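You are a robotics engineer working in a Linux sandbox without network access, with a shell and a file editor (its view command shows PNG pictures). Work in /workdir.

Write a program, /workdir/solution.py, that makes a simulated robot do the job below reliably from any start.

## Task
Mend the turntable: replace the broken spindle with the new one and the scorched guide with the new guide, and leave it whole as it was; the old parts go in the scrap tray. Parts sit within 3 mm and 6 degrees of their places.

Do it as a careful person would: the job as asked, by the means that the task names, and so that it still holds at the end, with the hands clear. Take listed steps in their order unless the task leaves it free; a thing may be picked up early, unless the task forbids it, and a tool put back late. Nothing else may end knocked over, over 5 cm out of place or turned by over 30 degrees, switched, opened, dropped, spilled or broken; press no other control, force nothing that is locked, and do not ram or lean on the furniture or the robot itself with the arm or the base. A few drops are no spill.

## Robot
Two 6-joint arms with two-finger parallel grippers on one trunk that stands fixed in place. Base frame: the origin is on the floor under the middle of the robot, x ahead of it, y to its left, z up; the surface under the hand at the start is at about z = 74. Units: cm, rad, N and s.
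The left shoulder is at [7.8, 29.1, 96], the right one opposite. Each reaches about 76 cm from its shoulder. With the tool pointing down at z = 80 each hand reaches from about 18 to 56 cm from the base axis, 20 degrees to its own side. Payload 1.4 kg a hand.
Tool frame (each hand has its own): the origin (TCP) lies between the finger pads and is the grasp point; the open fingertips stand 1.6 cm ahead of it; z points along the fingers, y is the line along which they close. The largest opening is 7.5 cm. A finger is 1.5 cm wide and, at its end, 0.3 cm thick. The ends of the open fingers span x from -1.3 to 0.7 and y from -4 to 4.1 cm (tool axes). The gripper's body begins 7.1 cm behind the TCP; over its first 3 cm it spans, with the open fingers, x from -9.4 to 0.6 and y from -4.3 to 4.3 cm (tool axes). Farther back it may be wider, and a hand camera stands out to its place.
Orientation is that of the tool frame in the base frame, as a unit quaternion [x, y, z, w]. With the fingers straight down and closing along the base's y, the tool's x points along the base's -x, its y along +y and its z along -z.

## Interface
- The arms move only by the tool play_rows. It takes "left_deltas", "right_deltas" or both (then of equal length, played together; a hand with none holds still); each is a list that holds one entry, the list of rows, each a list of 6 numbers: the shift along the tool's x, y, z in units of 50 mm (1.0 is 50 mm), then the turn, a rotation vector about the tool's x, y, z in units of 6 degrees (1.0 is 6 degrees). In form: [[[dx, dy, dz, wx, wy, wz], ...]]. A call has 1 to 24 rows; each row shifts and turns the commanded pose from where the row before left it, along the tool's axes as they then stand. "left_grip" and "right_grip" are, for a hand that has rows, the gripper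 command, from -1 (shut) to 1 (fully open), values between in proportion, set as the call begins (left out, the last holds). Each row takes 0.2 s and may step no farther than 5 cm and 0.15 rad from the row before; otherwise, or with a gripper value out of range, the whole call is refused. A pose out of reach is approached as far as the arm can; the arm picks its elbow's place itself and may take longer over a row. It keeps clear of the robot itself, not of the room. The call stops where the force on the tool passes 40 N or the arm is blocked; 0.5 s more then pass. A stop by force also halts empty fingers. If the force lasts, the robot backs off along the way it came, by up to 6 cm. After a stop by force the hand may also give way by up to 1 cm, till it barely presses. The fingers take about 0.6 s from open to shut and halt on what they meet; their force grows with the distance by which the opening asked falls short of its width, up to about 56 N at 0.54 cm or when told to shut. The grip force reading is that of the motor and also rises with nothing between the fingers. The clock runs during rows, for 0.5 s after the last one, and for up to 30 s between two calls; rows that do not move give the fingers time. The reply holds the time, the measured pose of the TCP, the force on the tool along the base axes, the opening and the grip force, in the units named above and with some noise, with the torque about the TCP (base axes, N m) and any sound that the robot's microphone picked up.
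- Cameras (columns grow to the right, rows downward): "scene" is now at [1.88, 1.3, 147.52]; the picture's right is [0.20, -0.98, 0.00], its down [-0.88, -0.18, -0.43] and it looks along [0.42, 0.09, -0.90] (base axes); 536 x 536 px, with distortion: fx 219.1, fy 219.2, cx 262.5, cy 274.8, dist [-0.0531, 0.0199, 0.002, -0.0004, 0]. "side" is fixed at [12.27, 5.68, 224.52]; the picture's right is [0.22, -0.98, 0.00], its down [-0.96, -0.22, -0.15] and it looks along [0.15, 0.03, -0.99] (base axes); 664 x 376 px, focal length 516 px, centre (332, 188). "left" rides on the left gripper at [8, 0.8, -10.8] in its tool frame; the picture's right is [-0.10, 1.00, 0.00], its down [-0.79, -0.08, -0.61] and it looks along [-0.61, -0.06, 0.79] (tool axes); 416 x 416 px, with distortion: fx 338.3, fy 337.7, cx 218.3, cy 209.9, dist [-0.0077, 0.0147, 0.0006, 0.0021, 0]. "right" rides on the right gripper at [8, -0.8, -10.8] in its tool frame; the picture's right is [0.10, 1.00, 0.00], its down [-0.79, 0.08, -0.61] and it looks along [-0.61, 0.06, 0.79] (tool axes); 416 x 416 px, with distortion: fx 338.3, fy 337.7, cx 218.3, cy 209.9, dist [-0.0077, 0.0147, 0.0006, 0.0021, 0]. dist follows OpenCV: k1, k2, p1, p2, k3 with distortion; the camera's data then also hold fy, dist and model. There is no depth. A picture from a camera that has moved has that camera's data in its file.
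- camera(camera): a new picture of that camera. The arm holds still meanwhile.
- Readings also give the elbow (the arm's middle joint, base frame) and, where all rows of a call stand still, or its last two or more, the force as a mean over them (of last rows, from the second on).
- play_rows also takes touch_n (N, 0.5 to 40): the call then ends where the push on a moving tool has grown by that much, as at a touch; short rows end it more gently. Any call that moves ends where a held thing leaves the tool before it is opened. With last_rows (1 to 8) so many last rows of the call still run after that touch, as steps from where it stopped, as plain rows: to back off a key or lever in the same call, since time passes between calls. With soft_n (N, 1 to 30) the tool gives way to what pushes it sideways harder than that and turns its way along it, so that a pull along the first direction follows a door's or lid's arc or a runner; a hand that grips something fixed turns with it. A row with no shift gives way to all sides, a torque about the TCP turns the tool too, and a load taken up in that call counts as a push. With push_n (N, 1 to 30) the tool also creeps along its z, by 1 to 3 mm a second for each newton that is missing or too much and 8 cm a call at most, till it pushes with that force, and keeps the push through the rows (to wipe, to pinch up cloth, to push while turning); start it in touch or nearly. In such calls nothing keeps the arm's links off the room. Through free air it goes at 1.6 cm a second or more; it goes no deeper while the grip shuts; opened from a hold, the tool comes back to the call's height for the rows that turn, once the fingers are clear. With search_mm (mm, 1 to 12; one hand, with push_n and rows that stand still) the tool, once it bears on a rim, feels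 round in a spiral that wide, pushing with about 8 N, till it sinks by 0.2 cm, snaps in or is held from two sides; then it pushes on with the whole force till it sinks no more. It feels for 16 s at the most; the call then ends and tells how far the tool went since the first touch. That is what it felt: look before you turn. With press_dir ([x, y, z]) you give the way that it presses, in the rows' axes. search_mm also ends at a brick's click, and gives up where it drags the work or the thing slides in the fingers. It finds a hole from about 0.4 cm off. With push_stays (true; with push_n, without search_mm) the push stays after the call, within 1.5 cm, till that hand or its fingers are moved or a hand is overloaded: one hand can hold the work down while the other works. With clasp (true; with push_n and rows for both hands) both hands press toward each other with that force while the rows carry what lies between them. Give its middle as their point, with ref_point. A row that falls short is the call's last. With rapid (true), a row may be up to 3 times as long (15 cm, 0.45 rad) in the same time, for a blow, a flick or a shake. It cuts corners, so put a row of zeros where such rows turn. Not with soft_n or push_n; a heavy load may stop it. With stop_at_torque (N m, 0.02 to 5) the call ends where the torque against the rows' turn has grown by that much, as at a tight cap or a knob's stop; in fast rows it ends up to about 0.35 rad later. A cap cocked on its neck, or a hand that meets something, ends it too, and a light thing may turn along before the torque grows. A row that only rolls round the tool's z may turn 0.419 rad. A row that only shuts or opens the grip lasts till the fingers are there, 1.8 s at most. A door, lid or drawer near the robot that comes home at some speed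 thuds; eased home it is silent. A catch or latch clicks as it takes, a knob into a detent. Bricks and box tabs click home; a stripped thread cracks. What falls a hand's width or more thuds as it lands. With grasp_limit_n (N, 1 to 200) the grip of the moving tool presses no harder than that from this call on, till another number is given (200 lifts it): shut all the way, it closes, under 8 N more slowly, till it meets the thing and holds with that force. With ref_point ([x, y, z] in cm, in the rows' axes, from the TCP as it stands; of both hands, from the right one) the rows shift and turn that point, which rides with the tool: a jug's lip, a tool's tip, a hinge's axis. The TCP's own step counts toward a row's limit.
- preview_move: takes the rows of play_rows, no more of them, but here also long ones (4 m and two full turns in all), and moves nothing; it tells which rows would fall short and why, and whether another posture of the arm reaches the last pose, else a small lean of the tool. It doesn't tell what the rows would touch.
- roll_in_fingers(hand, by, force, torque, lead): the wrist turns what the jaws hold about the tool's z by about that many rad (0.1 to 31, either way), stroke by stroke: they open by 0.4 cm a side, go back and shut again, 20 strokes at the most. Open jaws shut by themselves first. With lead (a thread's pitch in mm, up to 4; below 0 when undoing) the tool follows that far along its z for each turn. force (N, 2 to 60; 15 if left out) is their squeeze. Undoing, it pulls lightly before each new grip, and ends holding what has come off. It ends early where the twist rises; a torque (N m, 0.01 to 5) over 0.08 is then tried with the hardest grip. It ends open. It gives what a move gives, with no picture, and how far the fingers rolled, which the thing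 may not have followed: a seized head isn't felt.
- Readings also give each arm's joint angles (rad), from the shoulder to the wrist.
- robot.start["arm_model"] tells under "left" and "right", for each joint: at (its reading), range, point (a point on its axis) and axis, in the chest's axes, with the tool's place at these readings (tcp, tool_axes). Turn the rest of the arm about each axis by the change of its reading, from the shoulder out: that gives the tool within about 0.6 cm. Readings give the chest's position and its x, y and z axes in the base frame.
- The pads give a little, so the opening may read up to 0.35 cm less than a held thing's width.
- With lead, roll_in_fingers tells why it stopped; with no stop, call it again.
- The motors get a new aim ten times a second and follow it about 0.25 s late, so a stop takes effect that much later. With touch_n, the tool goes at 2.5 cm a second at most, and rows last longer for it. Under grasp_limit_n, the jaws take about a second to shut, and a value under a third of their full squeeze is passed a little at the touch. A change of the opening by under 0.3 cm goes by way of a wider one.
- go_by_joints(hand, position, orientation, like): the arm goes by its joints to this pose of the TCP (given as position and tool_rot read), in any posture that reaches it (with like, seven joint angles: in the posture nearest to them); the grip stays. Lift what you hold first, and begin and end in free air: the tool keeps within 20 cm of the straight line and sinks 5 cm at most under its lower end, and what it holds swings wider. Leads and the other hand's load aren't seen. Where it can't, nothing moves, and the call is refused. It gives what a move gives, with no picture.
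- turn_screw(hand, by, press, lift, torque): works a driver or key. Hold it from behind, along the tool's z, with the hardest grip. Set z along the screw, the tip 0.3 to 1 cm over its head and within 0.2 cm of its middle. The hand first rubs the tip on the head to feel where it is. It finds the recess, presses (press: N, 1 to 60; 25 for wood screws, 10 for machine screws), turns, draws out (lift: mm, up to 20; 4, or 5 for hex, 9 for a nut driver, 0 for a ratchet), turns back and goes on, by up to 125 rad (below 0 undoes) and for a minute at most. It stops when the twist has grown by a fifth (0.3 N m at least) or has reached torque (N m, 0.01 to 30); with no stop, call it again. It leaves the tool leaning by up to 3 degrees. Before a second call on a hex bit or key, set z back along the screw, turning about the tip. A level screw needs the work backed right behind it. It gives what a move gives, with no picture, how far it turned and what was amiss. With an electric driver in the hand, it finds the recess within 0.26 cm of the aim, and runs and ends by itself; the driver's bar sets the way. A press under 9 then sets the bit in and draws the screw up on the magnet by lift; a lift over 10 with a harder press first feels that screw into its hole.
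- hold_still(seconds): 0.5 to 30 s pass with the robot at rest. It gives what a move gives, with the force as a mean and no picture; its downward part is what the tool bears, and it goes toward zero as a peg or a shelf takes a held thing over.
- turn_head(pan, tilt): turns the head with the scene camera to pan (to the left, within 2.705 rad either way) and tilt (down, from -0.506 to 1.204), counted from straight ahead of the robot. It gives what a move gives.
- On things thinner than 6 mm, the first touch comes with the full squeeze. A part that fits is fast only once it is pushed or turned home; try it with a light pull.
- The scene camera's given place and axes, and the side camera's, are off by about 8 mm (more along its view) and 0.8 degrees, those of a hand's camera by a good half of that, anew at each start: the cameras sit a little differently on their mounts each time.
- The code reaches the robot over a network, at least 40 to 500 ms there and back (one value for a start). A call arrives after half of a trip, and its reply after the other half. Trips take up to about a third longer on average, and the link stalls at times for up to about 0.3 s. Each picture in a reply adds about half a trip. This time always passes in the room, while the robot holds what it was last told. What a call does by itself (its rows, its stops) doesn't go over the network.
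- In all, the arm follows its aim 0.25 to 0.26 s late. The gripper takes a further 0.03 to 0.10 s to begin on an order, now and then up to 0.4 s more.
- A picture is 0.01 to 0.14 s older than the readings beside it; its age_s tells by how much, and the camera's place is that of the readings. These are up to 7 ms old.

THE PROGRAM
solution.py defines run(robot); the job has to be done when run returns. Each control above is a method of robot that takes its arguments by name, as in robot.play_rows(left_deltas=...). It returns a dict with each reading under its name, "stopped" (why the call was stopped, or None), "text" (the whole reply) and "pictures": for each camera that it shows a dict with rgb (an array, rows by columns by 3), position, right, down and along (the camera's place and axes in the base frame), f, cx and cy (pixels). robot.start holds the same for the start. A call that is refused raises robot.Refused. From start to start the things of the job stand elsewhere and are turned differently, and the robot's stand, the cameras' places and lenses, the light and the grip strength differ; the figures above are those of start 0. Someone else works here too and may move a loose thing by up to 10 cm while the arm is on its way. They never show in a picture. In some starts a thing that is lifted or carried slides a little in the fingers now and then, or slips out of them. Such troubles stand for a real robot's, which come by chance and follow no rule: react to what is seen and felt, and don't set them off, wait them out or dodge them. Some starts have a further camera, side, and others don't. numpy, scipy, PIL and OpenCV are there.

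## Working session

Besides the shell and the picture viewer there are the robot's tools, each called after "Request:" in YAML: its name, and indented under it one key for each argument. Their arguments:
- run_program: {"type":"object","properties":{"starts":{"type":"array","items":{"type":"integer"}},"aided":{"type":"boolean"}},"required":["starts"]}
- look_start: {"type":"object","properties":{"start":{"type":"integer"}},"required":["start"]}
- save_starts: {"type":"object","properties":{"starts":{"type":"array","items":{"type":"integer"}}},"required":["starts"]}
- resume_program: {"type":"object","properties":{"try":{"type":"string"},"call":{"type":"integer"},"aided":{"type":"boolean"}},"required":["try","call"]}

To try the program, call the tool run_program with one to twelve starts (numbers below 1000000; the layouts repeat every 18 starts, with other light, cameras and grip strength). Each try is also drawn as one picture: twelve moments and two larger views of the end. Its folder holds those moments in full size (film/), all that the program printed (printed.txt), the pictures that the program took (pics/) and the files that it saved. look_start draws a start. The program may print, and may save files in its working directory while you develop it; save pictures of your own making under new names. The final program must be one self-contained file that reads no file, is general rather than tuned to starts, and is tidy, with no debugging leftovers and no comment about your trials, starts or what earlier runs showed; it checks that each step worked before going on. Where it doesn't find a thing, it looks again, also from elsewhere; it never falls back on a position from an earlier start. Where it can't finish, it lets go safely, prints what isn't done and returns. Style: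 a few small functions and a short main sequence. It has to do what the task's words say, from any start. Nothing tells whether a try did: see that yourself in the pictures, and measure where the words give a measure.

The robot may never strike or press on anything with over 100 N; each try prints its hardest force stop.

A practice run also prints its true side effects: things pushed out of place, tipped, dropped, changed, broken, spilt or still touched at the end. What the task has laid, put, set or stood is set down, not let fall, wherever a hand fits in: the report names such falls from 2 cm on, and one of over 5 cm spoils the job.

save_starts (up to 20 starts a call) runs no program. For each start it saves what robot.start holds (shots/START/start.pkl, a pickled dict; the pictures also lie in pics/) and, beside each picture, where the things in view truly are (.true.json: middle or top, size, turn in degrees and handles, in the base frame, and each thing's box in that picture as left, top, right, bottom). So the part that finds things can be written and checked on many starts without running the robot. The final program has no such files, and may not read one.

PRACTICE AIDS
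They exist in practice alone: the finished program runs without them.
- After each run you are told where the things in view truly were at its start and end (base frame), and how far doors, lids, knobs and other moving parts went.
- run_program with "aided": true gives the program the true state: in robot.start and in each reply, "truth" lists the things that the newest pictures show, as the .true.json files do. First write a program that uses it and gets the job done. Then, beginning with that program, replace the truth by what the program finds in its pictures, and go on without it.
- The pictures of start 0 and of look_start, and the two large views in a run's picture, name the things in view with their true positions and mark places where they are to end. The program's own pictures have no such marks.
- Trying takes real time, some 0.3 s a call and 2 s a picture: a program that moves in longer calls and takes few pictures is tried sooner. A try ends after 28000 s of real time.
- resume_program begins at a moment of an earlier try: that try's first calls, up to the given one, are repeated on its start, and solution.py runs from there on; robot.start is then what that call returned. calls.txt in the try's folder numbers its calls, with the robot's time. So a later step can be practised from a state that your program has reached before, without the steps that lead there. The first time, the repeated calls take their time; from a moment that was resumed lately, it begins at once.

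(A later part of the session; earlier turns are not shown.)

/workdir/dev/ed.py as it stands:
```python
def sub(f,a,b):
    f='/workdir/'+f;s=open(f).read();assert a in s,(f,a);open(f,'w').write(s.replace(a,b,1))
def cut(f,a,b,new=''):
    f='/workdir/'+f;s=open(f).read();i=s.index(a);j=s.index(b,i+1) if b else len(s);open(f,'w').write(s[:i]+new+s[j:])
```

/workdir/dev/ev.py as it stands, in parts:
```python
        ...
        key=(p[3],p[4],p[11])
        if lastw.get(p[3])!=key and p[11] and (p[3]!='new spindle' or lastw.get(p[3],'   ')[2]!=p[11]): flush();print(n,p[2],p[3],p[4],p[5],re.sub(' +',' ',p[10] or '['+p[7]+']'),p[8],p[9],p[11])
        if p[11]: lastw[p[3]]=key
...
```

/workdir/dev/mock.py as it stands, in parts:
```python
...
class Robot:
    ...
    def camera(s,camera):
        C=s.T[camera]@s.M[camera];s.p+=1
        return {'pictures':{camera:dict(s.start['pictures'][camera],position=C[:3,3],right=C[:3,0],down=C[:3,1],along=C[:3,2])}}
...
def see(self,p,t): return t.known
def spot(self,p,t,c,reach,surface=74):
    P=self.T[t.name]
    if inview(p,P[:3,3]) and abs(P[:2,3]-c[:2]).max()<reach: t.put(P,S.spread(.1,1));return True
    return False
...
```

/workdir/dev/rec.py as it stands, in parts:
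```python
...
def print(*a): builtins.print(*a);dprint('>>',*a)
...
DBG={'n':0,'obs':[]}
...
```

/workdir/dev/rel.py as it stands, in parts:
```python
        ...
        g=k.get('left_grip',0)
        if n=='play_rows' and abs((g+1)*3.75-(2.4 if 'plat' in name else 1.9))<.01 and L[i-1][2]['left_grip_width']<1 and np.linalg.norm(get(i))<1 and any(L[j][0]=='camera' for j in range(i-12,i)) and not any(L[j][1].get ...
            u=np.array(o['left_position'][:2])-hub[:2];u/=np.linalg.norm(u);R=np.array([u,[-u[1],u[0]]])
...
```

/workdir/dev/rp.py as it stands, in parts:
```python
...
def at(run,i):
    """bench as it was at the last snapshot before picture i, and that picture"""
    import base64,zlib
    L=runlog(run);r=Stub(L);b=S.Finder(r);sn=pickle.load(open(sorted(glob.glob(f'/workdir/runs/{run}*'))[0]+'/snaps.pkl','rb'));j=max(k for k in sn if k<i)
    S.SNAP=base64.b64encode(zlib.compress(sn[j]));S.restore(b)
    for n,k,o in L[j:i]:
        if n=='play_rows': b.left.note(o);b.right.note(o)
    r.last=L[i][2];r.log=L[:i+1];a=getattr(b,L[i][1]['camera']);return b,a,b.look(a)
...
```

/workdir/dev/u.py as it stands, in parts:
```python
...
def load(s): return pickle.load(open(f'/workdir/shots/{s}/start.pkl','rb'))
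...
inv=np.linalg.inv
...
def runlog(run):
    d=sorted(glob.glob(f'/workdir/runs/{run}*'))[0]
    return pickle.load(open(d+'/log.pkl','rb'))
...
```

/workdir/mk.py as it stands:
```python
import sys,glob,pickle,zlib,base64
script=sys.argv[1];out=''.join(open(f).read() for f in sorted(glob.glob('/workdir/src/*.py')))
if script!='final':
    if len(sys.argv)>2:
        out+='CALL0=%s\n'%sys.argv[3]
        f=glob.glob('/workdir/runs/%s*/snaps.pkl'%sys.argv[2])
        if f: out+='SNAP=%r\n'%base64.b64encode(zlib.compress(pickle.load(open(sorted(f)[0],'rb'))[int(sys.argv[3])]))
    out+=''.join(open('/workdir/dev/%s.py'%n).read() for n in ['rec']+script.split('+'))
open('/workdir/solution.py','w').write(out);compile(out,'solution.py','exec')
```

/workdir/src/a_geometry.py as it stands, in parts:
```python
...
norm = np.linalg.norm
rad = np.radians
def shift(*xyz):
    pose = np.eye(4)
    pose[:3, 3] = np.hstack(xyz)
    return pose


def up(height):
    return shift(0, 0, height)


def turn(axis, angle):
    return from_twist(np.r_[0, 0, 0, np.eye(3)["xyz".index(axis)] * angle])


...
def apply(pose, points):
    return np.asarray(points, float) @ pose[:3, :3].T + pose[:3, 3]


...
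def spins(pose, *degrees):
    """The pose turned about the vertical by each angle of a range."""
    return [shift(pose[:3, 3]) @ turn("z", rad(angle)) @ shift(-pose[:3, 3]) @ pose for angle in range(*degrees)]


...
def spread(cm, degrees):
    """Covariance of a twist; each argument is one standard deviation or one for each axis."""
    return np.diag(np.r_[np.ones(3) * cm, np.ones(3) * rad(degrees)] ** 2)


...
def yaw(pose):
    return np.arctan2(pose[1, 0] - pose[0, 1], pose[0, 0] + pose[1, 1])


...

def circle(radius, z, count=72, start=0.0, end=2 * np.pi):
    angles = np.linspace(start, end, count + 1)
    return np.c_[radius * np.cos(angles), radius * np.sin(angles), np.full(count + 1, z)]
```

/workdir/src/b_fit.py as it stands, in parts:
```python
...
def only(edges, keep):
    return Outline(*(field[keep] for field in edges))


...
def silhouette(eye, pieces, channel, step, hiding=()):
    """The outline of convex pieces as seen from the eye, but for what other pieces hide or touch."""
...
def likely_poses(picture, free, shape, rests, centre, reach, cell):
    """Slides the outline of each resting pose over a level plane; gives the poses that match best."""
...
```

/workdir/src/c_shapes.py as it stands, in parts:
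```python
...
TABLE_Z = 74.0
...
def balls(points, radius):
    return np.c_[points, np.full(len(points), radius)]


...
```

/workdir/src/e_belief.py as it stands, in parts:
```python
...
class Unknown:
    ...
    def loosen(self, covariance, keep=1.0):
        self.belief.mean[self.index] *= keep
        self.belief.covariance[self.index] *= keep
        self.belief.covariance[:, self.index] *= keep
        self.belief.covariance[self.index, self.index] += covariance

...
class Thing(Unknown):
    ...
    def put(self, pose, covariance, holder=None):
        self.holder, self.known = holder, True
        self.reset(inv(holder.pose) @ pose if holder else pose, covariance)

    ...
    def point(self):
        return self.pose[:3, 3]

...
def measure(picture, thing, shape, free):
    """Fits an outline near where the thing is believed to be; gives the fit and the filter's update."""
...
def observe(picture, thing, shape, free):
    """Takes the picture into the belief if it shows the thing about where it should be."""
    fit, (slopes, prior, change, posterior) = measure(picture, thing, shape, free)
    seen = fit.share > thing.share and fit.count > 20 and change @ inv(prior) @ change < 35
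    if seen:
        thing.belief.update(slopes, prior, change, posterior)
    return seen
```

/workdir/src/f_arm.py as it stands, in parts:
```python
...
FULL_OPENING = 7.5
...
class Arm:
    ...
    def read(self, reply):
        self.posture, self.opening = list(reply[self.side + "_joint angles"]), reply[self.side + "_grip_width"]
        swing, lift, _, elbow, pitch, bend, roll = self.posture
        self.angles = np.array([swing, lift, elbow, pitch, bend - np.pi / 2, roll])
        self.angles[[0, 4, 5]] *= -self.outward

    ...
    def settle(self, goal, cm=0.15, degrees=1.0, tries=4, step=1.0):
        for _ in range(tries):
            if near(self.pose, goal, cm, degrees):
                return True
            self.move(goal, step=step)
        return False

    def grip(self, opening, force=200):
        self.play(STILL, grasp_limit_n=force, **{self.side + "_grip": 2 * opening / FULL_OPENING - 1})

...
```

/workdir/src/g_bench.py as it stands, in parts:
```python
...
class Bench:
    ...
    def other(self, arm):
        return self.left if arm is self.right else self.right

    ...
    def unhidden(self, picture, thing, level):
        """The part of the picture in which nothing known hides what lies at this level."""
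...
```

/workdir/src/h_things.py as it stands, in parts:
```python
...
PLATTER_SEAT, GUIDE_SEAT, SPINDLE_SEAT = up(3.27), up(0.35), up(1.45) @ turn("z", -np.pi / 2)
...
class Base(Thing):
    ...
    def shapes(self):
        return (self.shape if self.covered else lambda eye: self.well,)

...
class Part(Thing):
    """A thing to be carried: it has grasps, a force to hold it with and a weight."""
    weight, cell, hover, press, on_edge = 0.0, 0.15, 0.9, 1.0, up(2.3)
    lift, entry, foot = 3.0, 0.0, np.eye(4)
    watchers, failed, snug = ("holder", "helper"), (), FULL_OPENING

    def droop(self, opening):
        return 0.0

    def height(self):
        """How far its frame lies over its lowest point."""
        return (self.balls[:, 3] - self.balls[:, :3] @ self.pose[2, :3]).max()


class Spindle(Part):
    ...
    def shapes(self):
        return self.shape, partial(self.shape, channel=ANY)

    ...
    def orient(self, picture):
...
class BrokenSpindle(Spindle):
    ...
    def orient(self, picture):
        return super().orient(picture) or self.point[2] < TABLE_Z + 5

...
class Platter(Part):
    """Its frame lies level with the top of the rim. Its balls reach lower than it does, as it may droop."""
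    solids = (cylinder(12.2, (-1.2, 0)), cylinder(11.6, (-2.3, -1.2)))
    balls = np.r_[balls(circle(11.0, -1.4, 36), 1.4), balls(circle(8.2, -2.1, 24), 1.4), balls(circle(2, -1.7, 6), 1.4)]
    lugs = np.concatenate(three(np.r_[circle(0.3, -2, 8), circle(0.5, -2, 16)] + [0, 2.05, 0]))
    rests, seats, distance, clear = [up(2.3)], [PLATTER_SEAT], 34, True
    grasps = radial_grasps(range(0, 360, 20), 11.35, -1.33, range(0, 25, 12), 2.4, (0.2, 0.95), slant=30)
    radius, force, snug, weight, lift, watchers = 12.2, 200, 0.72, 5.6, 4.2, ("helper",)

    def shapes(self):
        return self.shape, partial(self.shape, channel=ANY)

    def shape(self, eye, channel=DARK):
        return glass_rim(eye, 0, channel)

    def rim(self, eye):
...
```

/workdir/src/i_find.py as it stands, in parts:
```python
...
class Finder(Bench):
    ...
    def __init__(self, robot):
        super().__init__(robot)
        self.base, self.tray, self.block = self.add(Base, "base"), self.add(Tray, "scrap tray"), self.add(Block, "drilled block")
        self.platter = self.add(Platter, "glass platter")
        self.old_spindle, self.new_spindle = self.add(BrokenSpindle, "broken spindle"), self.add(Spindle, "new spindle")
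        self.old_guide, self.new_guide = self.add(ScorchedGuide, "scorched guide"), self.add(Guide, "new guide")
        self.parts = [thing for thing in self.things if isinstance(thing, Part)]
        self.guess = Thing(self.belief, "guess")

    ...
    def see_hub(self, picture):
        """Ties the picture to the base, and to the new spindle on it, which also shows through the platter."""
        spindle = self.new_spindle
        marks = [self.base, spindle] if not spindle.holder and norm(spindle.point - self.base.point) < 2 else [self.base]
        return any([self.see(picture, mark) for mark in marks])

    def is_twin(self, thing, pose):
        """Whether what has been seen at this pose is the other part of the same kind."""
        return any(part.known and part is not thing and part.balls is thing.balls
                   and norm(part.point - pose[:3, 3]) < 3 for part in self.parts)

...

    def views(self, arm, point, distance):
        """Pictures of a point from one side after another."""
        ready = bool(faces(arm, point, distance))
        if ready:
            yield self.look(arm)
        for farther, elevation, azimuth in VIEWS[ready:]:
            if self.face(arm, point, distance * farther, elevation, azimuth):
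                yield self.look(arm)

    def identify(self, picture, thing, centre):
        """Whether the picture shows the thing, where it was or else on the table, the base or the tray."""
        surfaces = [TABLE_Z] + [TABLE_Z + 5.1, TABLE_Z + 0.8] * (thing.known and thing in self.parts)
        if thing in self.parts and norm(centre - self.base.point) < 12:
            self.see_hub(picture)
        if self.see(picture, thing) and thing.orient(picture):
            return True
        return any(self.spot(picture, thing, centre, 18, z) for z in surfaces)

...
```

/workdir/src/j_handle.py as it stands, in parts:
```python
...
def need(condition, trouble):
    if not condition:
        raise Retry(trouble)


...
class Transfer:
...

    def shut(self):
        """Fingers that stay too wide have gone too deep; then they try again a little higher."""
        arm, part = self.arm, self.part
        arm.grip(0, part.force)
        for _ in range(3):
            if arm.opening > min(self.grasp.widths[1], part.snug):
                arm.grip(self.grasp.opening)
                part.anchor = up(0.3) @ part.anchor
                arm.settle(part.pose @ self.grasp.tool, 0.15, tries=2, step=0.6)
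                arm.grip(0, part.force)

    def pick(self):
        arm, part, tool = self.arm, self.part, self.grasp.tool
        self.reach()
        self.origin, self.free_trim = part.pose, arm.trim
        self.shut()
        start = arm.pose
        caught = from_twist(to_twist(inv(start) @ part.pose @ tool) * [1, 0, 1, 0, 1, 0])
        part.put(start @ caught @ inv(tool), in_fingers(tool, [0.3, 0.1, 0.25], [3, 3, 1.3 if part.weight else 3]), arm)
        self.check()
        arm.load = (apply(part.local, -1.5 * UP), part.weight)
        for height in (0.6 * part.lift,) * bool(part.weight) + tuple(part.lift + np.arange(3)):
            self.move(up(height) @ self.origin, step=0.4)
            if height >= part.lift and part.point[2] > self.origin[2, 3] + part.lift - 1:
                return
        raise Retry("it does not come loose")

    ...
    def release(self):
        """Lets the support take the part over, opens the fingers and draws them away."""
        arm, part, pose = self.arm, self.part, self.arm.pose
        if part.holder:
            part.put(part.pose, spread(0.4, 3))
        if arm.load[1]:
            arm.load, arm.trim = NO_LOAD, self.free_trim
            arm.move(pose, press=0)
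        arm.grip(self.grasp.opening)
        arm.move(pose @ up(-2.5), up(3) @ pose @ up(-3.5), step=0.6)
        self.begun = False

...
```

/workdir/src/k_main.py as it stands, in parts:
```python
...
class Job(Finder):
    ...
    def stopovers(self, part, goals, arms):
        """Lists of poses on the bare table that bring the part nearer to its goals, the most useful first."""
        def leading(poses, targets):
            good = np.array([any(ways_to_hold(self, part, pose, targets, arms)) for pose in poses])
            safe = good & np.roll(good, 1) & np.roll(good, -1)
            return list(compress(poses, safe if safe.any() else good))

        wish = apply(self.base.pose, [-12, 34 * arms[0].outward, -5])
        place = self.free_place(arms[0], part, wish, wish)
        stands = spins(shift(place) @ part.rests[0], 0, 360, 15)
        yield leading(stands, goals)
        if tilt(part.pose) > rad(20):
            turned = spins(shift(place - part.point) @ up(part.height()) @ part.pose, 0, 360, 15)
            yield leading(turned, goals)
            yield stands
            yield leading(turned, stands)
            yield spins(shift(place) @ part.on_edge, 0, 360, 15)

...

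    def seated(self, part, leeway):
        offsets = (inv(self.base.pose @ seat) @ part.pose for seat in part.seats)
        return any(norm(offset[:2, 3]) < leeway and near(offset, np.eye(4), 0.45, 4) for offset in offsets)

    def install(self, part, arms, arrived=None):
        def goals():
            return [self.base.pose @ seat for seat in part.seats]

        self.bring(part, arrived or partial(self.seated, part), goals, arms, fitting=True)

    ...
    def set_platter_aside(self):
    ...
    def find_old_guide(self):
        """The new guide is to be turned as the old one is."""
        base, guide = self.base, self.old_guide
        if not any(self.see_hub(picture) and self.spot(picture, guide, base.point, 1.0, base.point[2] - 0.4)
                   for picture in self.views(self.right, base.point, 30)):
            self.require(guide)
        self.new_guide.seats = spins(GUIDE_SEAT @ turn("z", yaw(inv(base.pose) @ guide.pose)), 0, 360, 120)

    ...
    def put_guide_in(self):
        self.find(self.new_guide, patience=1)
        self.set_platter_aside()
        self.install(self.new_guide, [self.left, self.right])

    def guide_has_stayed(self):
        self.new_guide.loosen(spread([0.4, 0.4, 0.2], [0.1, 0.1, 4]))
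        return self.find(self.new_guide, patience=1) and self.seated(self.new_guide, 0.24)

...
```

View /workdir/v/a.png

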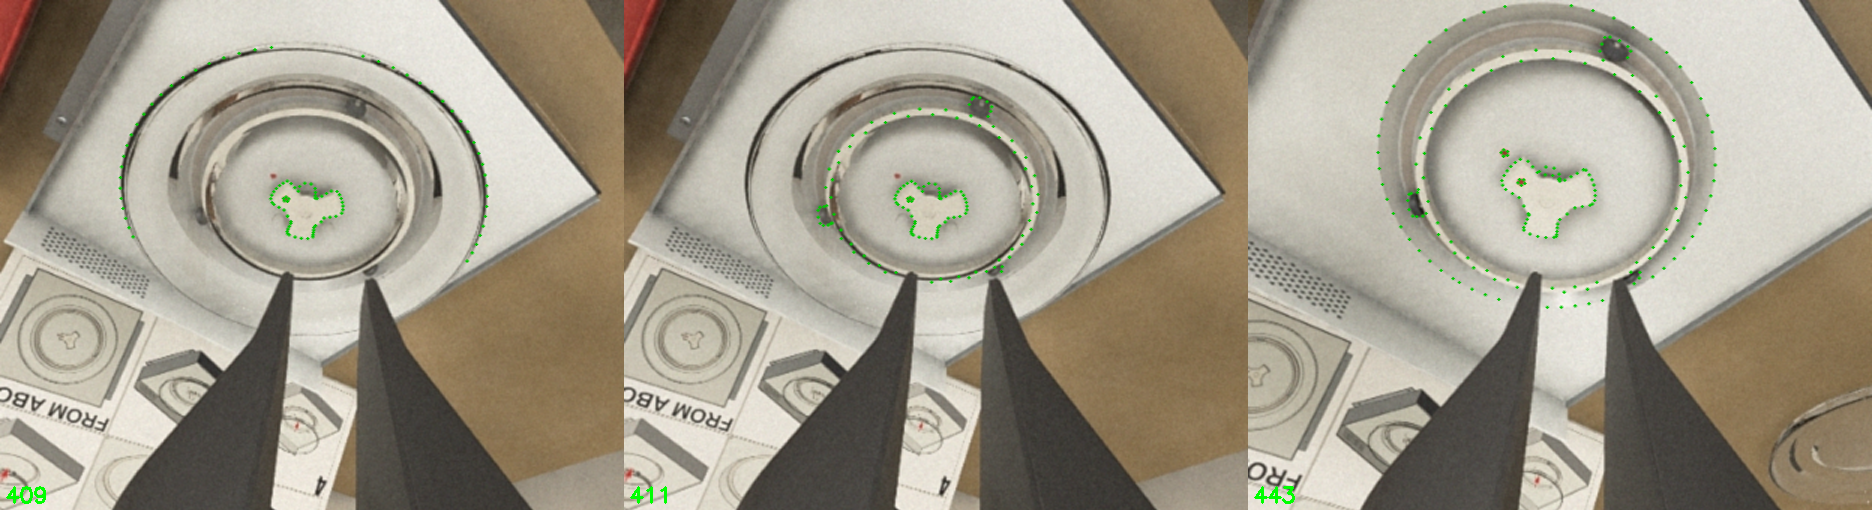

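```bash
cd /workdir/dev; sed -i "s/L\[i-1\]\[2\]\['left_grip_width'\]<1 and/L[i-1][2].get('left_grip_width',9)<1 and/" rel.py; python rel.py 'glass platter' 036 039 040; cat > t.py <<'E'
from rp import *
S.dprint=lambda *a:0
import re
A=[]
for d in sorted(glob.glob('/workdir/runs/039*')+glob.glob('/workdir/runs/040*')):
    run=d.split('/')[-1];L=runlog(run);hub=np.array([t for t in L[0][2]['truth'] if t['name']=='glass platter'][0]['centre']).round()
    for n in sorted({o['n'] for o in L[0][2]['obs'] if o['name']=='new guide'}):
        tr={t['name']:t for t in L[n][2]['truth']}
        if 'glass platter' not in tr or 'new guide' not in tr: continue
        g,pl=(np.array(tr[k]['centre'])-hub for k in('new guide','glass platter'))
        if abs(pl).max()>.6 or abs(g[:2]).max()>1: continue
        b,a,p=at(run,n);G=b.new_guide;b.see_hub(p);m,c=b.belief.mean.copy(),b.belief.covariance.copy();row=[];txt=''
        wheels=lambda eye:S.silhouette(eye,G.wheels,S.DARK,.1,G.band)
        def near(eye):
            E=G.shape(eye);return S.only(E,(E.points[:,:2]@eye[:2]>0.3*7.3*np.linalg.norm(eye[:2]))|(E.channels==S.DARK))
        for z,shape in ((.2,G.shape),(0,G.shape),(0,wheels),(0,near)):
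            b.belief.mean[:],b.belief.covariance[:]=m,c;G.loosen(S.spread([.4,.4,z],[.1,.1,4]))
            ok=S.observe(p,G,shape,b.unhidden(p,G,G.point[2]+.4));e=S.apply(inv(b.base.pose),G.point)-[*g[:2],.35];row.append(e);txt+='| %s %.2f '%(e,S.DBG['m'][0].share)
        A.append(row);print(run,n,g[:2],txt)
A=np.array(A);print(A.mean(0).ravel(),A.std(0).ravel(),sep='\n')
E
python t.py
```

```text
/036_start3 218 a 137 w0.50 -0.36 -0.06 | -0.07  0.07 |  0.14 -0.01 |  0.14 -0.01 |  0.14 -0.01 |  0.14 -0.01
/036_start3 241 a  75 w0.48 -0.09 -0.44 | -0.17 -0.15 | -0.10 -0.03 | -0.10 -0.03 | -0.10 -0.03 |  0.10  0.03
/036_start4 274 a 141 w0.43 -0.41  0.18 | -0.27  0.17 | -0.06  0.08 | -0.06  0.08 | -0.06  0.08 |  0.00  0.00
/036_start5 311 a  92 w0.49 -0.31 -0.29 | -0.10  0.10 | -0.09  0.20 | -0.10  0.10 | -0.10  0.10 |  0.00  0.10
/036_start8 228 a  91 w0.53 -0.30 -0.19 | -0.20  0.20 | -0.20  0.20 | -0.20  0.20 | -0.20  0.20 |  0.00  0.00
/039_start0 300 a 102 w0.38 -0.06 -0.29 | -0.04 -0.20 |  0.12  0.08 |  0.02  0.10 |  0.02  0.10 |  0.00  0.00
039_start14 352 a 141 w0.38 -0.36 -0.03 | -0.14  0.02 |  0.08  0.06 |  0.00  0.00 |  0.00  0.00 |  0.08  0.06
/039_start2 277 a-141 w0.40 -0.17  0.27 | -0.16  0.13 | -0.13 -0.16 | -0.13 -0.16 | -0.13 -0.16 | -0.06 -0.08
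040_start10 334 a 162 w0.41 -0.38 -0.12 | -0.06 -0.13 |  0.06 -0.19 |  0.06 -0.19 |  0.06 -0.19 |  0.10  0.03
040_start10 363 a  81 w0.44  0.16 -0.38 |  0.02 -0.10 |  0.10  0.02 |  0.00  0.00 |  0.00  0.00 |  0.00  0.00
040_start17 312 a 161 w0.42 -0.32 -0.00 | -0.09 -0.03 |  0.00  0.00 | -0.44  0.06 | -0.44  0.06 | -0.22  0.03
040_start17 341 a  80 w0.53  0.17 -0.38 |  0.10  0.02 |  0.28  0.15 |  0.28  0.15 |  0.28  0.15 |  0.10  0.02
040_start17 375 a  81 w0.53  0.16 -0.38 | -0.03  0.20 |  0.07  0.21 |  0.07  0.21 |  0.07  0.21 |  0.00  0.00
/040_start6 370 a 121 w0.39 -0.33 -0.15 |  0.00  0.00 |  0.22 -0.02 |  0.14  0.03 |  0.14  0.03 |  0.00  0.00
/040_start6 405 a  80 w0.54 -0.01 -0.51 |  0.03 -0.20 |  0.12 -0.08 |  0.12 -0.08 |  0.12 -0.08 |  0.00  0.00
/040_start6 522 a 122 w0.39 -0.24 -0.20 | -0.05 -0.09 |  0.31 -0.07 |  0.22 -0.02 |  0.22 -0.02 |  0.09 -0.05
/040_start6 550 a  81 w0.48 -0.02 -0.51 | -0.08 -0.11 |  0.00  0.00 | -0.10 -0.02 | -0.10 -0.02 |  0.00  0.00
/040_start6 661 a 122 w0.39 -0.24 -0.20 | -0.05 -0.09 |  0.19  0.12 |  0.14  0.03 |  0.14  0.03 |  0.14  0.03
/040_start6 697 a  81 w0.42 -0.04 -0.41 |  0.02 -0.10 |  0.11 -0.08 |  0.11 -0.08 |  0.11 -0.08 |  0.00  0.00
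/040_start6 811 a 122 w0.39 -0.19 -0.12 |  0.00  0.00 |  0.14  0.03 |  0.08 -0.05 |  0.08 -0.05 |  0.14  0.03
/040_start7 304 a 141 w0.40 -0.37 -0.17 | -0.06  0.08 |  0.16  0.13 |  0.08  0.06 |  0.08  0.06 |  0.14 -0.01
/040_start7 331 a  81 w0.40  0.07 -0.39 |  0.00  0.00 |  0.00  0.00 |  0.00  0.00 |  0.00  0.00 | -0.02  0.10
/040_start7 451 a 121 w0.38 -0.26 -0.43 | -0.10 -0.17 |  0.14  0.03 |  0.09 -0.05 |  0.09 -0.05 |  0.14  0.03
/040_start9 253 a 123 w0.44 -0.28 -0.06 | -0.03  0.14 |  0.25  0.20 |  0.19  0.11 |  0.19  0.11 |  0.44  0.31
/040_start9 374 a 121 w0.48 -0.27 -0.07 | -0.22  0.02 |  0.21  0.34 |  0.02  0.22 |  0.02  0.22 | -0.05 -0.09
[-0.18 -0.21 -0.07 -0.01  0.08  0.05  0.03  0.03  0.03  0.03  0.05  0.02] 
 [0.18 0.2  0.08 0.12 0.13 0.12 0.15 0.1  0.15 0.1  0.11 0.07]
039_start0 306 [0. 0.] | [-0.05 -0.01  0.34] 0.86 | [0.06 0.09 0.04] 0.76 | [ 0.11  0.16 -0.01] 0.99 | [ 0.08  0.09 -0.01] 0.95 
039_start14 358 [-0.1  0. ] | [-0.03  0.03  0.31] 0.76 | [0.07 0.13 0.02] 0.65 | [ 0.18  0.18 -0.05] 0.86 | [ 0.08  0.12 -0.03] 0.91 
039_start2 284 [0.  0.1] | [-0.03 -0.01  0.4 ] 0.72 | [-0.02  0.01  0.33] 0.70 | [0.11 0.16 0.03] 0.72 | [-0.    0.04  0.19] 0.88 
040_start10 340 [-0.1  0. ] | [ 0.07  0.14 -0.2 ] 0.75 | [ 0.04  0.08 -0.05] 0.74 | [ 1.75  0.07 -0.03] 0.63 | [ 0.07  0.15 -0.04] 0.84 
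040_start10 369 [ 0.  -0.1] | [ 0.03  0.14 -0.17] 0.72 | [ 0.02  0.13 -0.14] 0.71 | [-0.52  1.21 -0.18] 0.61 | [ 0.02  0.14 -0.13] 0.81 
040_start17 318 [ 0.1 -0.1] | [0.03 0.1  0.03] 0.75 | [0.04 0.11 0.01] 0.75 | [ 0.15  0.18 -0.02] 0.78 | [0.1  0.11 0.01] 0.86 
040_start17 347 [0.1 0. ] | [ 0.05 -0.02  0.14] 0.73 | [0.08 0.01 0.05] 0.73 | [ 0.03 -0.01  0.03] 0.57 | [0.07 0.03 0.05] 0.85 
040_start17 381 [ 0.1 -0.1] | [-0.07 -0.06  0.29] 0.74 | [-0.04 -0.03  0.21] 0.71 | [0.01 0.03 0.15] 0.90 | [-0.05 -0.02  0.19] 0.87 
040_start6 376 [0.  0.1] | [-0.02  0.05  0.39] 0.86 | [0.11 0.16 0.05] 0.71 | [ 0.2   0.21 -0.02] 0.91 | [ 0.11  0.15 -0.  ] 0.91 
040_start6 411 [0.  0.2] | [-0.14 -0.12  0.54] 0.71 | [-0.11 -0.09  0.46] 0.72 | [-0.24 -0.12  0.42] 0.78 | [-0.12 -0.08  0.43] 0.89 
040_start6 413 [0.  0.2] | [-0.14 -0.12  0.56] 0.73 | [-0.11 -0.09  0.47] 0.73 | [-0.24 -0.09  0.42] 0.83 | [-0.12 -0.07  0.43] 0.92 
040_start6 528 [0.  0.1] | [-0.06  0.04  0.33] 0.71 | [0.08 0.06 0.01] 0.64 | [ 0.16  0.17 -0.02] 0.94 | [0.08 0.11 0.01] 0.91 
040_start6 556 [0.  0.1] | [-0.18 -0.1   0.57] 0.74 | [-0.15 -0.04  0.43] 0.74 | [-0.16 -0.01  0.34] 0.72 | [-0.14 -0.03  0.38] 0.87 
040_start6 558 [0.  0.1] | [-0.18 -0.11  0.58] 0.74 | [-0.14 -0.05  0.43] 0.73 | [-0.19 -0.02  0.35] 0.72 | [-0.15 -0.03  0.38] 0.85 
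040_start6 667 [-0.1  0.1] | [-0.1  -0.04  0.39] 0.78 | [-0.01  0.04  0.12] 0.69 | [ 0.13  0.13 -0.01] 0.89 | [0.02 0.06 0.03] 0.94 
040_start6 703 [-0.1  0.1] | [-0.18 -0.11  0.53] 0.75 | [-0.17 -0.1   0.49] 0.76 | [-0.21 -0.08  0.4 ] 0.91 | [-0.17 -0.08  0.45] 0.95 
040_start6 705 [-0.1  0.1] | [-0.18 -0.11  0.53] 0.74 | [-0.17 -0.1   0.49] 0.74 | [-0.21 -0.08  0.4 ] 0.94 | [-0.17 -0.08  0.45] 0.95 
040_start6 817 [0.  0.1] | [-0.02 -0.02  0.41] 0.87 | [0.07 0.06 0.16] 0.77 | [0.17 0.12 0.04] 0.96 | [0.1  0.06 0.06] 0.91 
040_start7 310 [-0.1  0.1] | [-0.05 -0.01  0.35] 0.86 | [0.07 0.08 0.04] 0.69 | [ 0.17  0.13 -0.04] 0.92 | [ 0.09  0.09 -0.02] 0.93 
040_start7 337 [-0.2  0. ] | [-0.03  0.01  0.5 ] 0.75 | [-0.    0.03  0.44] 0.76 | [-0.06  0.03  0.33] 0.88 | [0.   0.04 0.38] 0.92 
040_start7 339 [-0.2  0. ] | [-0.   -0.01  0.49] 0.75 | [0.02 0.01 0.43] 0.76 | [-0.03  0.    0.34] 0.89 | [0.02 0.03 0.38] 0.93 
040_start7 457 [-0.2  0.1] | [0.04 0.05 0.25] 0.75 | [0.14 0.11 0.  ] 0.67 | [ 0.26  0.17 -0.05] 0.87 | [ 0.16  0.12 -0.03] 0.93 
040_start9 380 [-0.2  0. ] | [-0.07 -0.02  0.44] 0.82 | [-0.    0.03  0.18] 0.72 | [ 0.17  0.1  -0.06] 0.86 | [-0.03  0.04  0.03] 0.70 
040_start9 382 [-0.2  0. ] | [-0.07 -0.02  0.44] 0.81 | [-0.    0.03  0.18] 0.74 | [ 0.17  0.1  -0.06] 0.92 | [-0.03  0.04  0.04] 0.72 
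[-0.06 -0.01  0.35 -0.01  0.03  0.2   0.08  0.11  0.11  0.    0.04  0.15]
[0.08 0.08 0.21 0.09 0.07 0.2  0.4  0.25 0.19 0.1  0.07 0.19]
```

```bash
cd /workdir/dev; cat > e.py <<'E'
from ed import *
cut('src/j_handle.py','    def shut','    def pick','''    def shut(self):
        """Shuts the fingers; their opening tells if they have gone too deep or not deep enough, and they try anew."""
        arm, part, (least, most) = self.arm, self.part, self.part.snug
        arm.grip(0, part.force)
        for _ in range(4):
            if self.grasp.widths[0] < arm.opening < least:
                part.anchor = up(-0.22) @ part.anchor
            elif arm.opening > min(self.grasp.widths[1], most):
                part.anchor, least = up(0.35 if arm.opening > 1 else 0.18) @ part.anchor, 0
            else:
                return
            arm.grip(self.grasp.opening)
            arm.settle(part.pose @ self.grasp.tool, 0.1, tries=2, step=0.6)
            arm.grip(0, part.force)

''')
sub('src/j_handle.py','''        start = arm.pose
        caught''','''        start, opening = arm.pose, arm.opening
        caught''')
sub('src/j_handle.py','''            if height >= part.lift and''','''            need(not part.weight or arm.opening < opening + 0.09, "it sags in the fingers")
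            if height >= part.lift and''')
sub('src/j_handle.py','''            part.put(part.pose, spread(0.4, 3))
''','''            part.come_to_rest()
''')
sub('src/h_things.py','(), FULL_OPENING','(), (0, FULL_OPENING)')
sub('src/h_things.py','''    radius, force, snug, weight, lift, watchers = 12.2, 200, 0.72, 5.6, 4.2, ("helper",)''','''    radius, force, snug, weight, lift, watchers = 12.2, 200, (0.47, 0.72), 5.6, 4.2, ("helper",)''')
sub('src/h_things.py','11.35, -1.33,','11.35, -1.5,')
sub('src/h_things.py','''rests, seats, distance, clear = [up(2.3)], [PLATTER_SEAT], 34, True''','''rests, seats, distance, share, clear = [up(2.3)], [PLATTER_SEAT], 34, 0.75, True''')
sub('src/h_things.py','''    def height(self):''','''    def come_to_rest(self):
        self.put(self.pose, spread(0.4, 3))

    def stances(self):
        """A flat part may also lie with one side up on something."""
        leaning = (up(self.radius * np.sin(angle)) @ turn("y", angle) @ rest
                   for angle in rad([12, 22]) for rest in self.rests[::8])
        return self.rests, [pose for lean in leaning for pose in spins(lean, 0, 360, 30)]

    def height(self):''')
sub('src/h_things.py','''    def droop(self, opening):
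        """The sloping''','''    def come_to_rest(self):
        flat = shift(self.point[:2], TABLE_Z) @ self.rests[0] @ turn("z", yaw(self.pose))
        if near(self.pose, flat, 1.2, 10):
            self.put(flat, spread([0.5, 0.5, 0.15], [0.4, 0.4, 3]))
        else:
            super().come_to_rest()

    def height(self):
        return super().height() - 1.2

    def droop(self, opening):
        """The sloping''')
cut('src/i_find.py','    def is_twin','    def views','''    def is_possible(self, part, pose, surface):
        """Whether a part at this pose would neither sink into the surface nor be the other part of its kind."""
        twins = [other for other in self.parts if other.known and other is not part and other.balls is part.balls]
        return (pose[2, 3] - part.height(pose) > surface - 0.8
                and all(norm(twin.point - pose[:3, 3]) > 3 for twin in twins))

    def spot(self, picture, thing, centre, reach, stance, surface):
        """Whether the picture shows the thing resting on the surface anywhere near the centre."""
        centre = np.r_[centre[:2], surface + stance[0][2, 3]]
        free = self.unhidden(picture, thing, centre[2] + 0.4)
        rests = [up(surface) @ rest for rest in stance]
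        if thing not in self.parts:
            doubt = spread([1.5, 1.5, 0.05], [0.1, 0.1, 4])
        elif surface == TABLE_Z and stance is thing.rests:
            doubt = spread([0.6, 0.6, 0.15], [1.5, 1.5, 5])
        else:
            doubt = spread(0.6, 5)

        def fit(pose):
            self.guess.put(pose, doubt)
            return measure(picture, self.guess, shape, free)[0], pose

        for shape in thing.shapes():
            fits = map(fit, likely_poses(picture, free, shape, rests, centre, reach, thing.cell))
            best, pose = max(fits, key=lambda found: found[0].count * found[0].share)
            if (best.share > thing.share + 0.05 and best.count > 0.3 * len(shape(inv(best.pose)[:3, 3]).points)
                    and (thing not in self.parts or self.is_possible(thing, picture.camera.pose @ best.pose, surface))):
                thing.put(pose, doubt)
                if observe(picture, thing, shape, free) and thing.orient(picture):
                    return True
        return False

''')
sub('src/i_find.py','''any(self.spot(picture, thing, centre, 18, z) for z in surfaces)''','''any(self.spot(picture, thing, centre, 18, *how) for how in product(thing.stances(), surfaces))''')
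sub('src/k_main.py','base.point, 1.0, base.point[2] - 0.4)','base.point, 1.0, guide.rests, base.point[2] - 0.4)')
sub('src/k_main.py','part.height()','part.height(part.pose)')
sub('src/h_things.py','''    def height(self):
        """How far its frame lies over its lowest point."""
        return (self.balls[:, 3] - self.balls[:, :3] @ self.pose[2, :3]).max()''','''    def height(self, pose):
        """How far its frame lies over its lowest point at this pose."""
        return (self.balls[:, 3] - self.balls[:, :3] @ pose[2, :3]).max()''')
sub('src/h_things.py','''    def height(self):
        return super().height() - 1.2''','''    def height(self, pose):
        return super().height(pose) - 1.2''')
sub('src/k_main.py','''    def seated(self, part, leeway):''','''    def seated(self, part, leeway, distance=0.45):''')
sub('src/k_main.py','''np.eye(4), 0.45, 4)''','''np.eye(4), distance, 4)''')
sub('src/k_main.py','''    def guide_has_stayed(self):
''','''    def guide_has_stayed(self):
        """Seen through the glass, the guide seems to lie higher than it does."""
''')
sub('src/k_main.py','self.seated(self.new_guide, 0.24)','self.seated(self.new_guide, 0.24, 0.9)')
sub('src/k_main.py','[0.4, 0.4, 0.2], [0.1, 0.1, 4]','[0.4, 0.4, 0.03], [0.1, 0.1, 4]')
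sub('src/k_main.py','''        self.set_platter_aside()
        self.install(self.new_guide''','''        self.set_platter_aside()
        self.new_guide.loosen(spread(0.4, 2))
        self.install(self.new_guide''')
sub('dev/mock.py','def spot(self,p,t,c,reach,surface=74)','def spot(self,p,t,c,reach,*a)')
E
python e.py; grep -n levelled ../src/*; python mock.py 4; cd ..;  python dev/ev.py 040_start6 73 244 | cut -c1-130 | sed 's/TRUE//; s/broken spindle/B/; s/new spindle/S/' | head -50
```

```text
../src/a_geometry.py:80:def levelled(pose):
4 11s calls 175 pics 62 rows 1288 | gp:l o2 0.93/32 1.00/32 | bs:r o6 0.59/12 0.50/12 | ns:r o6 0.62/12 0.59/12 | sg:r o2 0.54/12 0.81/12 | ng:l o2 1.02/24 0.63/24 v63 | gp:l o2 1.00/32 0.93/32 v101 |    >> The turntable is mended.
73 r scorched guide OK 0.90/148 rel [-0.02 -0.13 0.48] 79.9 0.6  [43.0, -2.1, 79.2] -40.0 0
===== replace_spindle 73
76 r B OK 0.88/64 rel [0.09 0.07 1.44] -89.7 0.1  [43.3, -2.2, 79.0] -90.0 0
   #81r z85.4 w5.59  #91r z84. w3.94 pop 
93 r B OK 0.72/34 rel [ 0.1 -0.03 4.51] -90.0 1.6  [43.4, -2.3, 81.8] -92.0 2
97 r B OK 0.85/41 [ 49.25 -33.96 80.01] -90.2 0.7  [50.2, -34.0, 78.5] -92.0 3
   #101r z84.2 w5.64  
103 r B OK 0.78/54 [ 49.47 -33.98 77.42] -91.5 3.3  [50.4, -34.1, 75.8] -92.0 0
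109 r S OK 1.00/104 [ 24.14 -23.56 76.85] 97.5 0.4  [24.8, -23.4, 75.4] 97.0 0
   #120r z80.4 w4.30  
122 r S OK 0.94/74 [ 23.76 -23.66 79.79] 93.3 1.5  [24.5, -23.4, 78.3] 93.0 0
   #125r z84. w0.01 STOP stopped in row 9 (right hand): the  
>> S: it is not between the fingers; trying again
   #128r z92.5 w5.59  
130 r S NO 0.37/38 [39.21 -7.43 85.62] -127.5 0.8  [42.5, -6.4, 80.4] -13.0 63
   #136r z84.1 w7.00  
>> S: it is not between the fingers; trying again
150 r S NO 0.20/22 rel [-1.89 -4.48 2.01] -2.3 64.4  [45.1, -4.3, 80.5] 54.0 56
   #169r z84.2 w5.22  
171 r S NO 0.45/43 rel [ 1.05 -3.21 4.83] 51.4 55.1  [44.9, -4.4, 83.1] 53.0 55
174 r S OK 1.00/91 [ 29.99 -35.8 79.96] 44.7 0.9  [30.9, -35.5, 78.7] 44.0 1
   #178r z83.4 w7.02  
180 r S OK 1.00/107 [ 30.26 -36.12 76.79] 44.5 0.6  [31.2, -35.8, 75.4] 45.0 0
   #183r z81.7 w5.62  #192r z80.4 w3.99  
194 r S OK 0.63/44 [ 30.11 -36.13 79.72] 42.2 2.0  [30.9, -35.7, 78.3] 42.0 3
199 r S NO 0.20/14 rel [ 0.05 -0.19 4.49] -90.4 0.2  [43.2, -2.5, 82.0] -90.0 1
202 r S NO 0.49/33 rel [0.13 0.06 3.22] -90.3 0.6  [43.2, -2.2, 80.7] -90.0 1
212 r S NO 0.47/32 rel [0.27 0.14 3.48] -90.2 0.6  [43.3, -2.1, 80.9] -90.0 1
225 r S NO 0.51/35 rel [-0.14 -0.11 2.98] -89.9 0.2  [42.8, -2.4, 80.4] -90.0 1
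235 r S NO 0.46/32 rel [0.11 0.13 3.45] -89.9 0.8  [43.2, -2.1, 80.9] -90.0 1
238 r S NO 0.50/34 rel [0.21 0.21 3.52] -89.9 1.1  [43.3, -2.0, 80.9] -90.0 1
   #242r z87.4 w5.58  
244 r S NO 0.58/62 rel [0.05 0.08 1.52] -89.8 1.9  [43.0, -2.2, 79.0] -90.0 0
===== replace_guide 244
```

```bash
cd /workdir/dev; cat > e.py <<'E'
from ed import *
cut('src/a_geometry.py','def levelled','def circle')
E
python e.py; cat > sm.py <<'E'
"""one line per run: calls per stage, platter grips"""
from u import *
import sys,re
for d in sorted(glob.glob('/workdir/runs/%s*'%sys.argv[1])):
    t=open(d+'/dbg.txt').read();n=[int(x) for x in re.findall(r'^===== \w+ (\d+)',t,re.M)];L=pickle.load(open(d+'/log.pkl','rb'))
    g=[(i,o['left_grip_width']) for i,(m,k,o) in enumerate(L) if k.get('left_grip')==-1 and k.get('grasp_limit_n')==200]
    print(d.split('/')[-1],np.diff(n+[len(L)]),'grips',''.join(('>' if j and i-g[j-1][0]<6 else ' ')+'%.2f'%w for j,(i,w) in enumerate(g)),'leant',sum('leant' in o.get('text','') for m,k,o in L),'stops',t.count('STOP'),[o['heard'] for m,k,o in L if o.get('heard')])
E
cd ..; python mk.py z0
```

```text
(no output)
```

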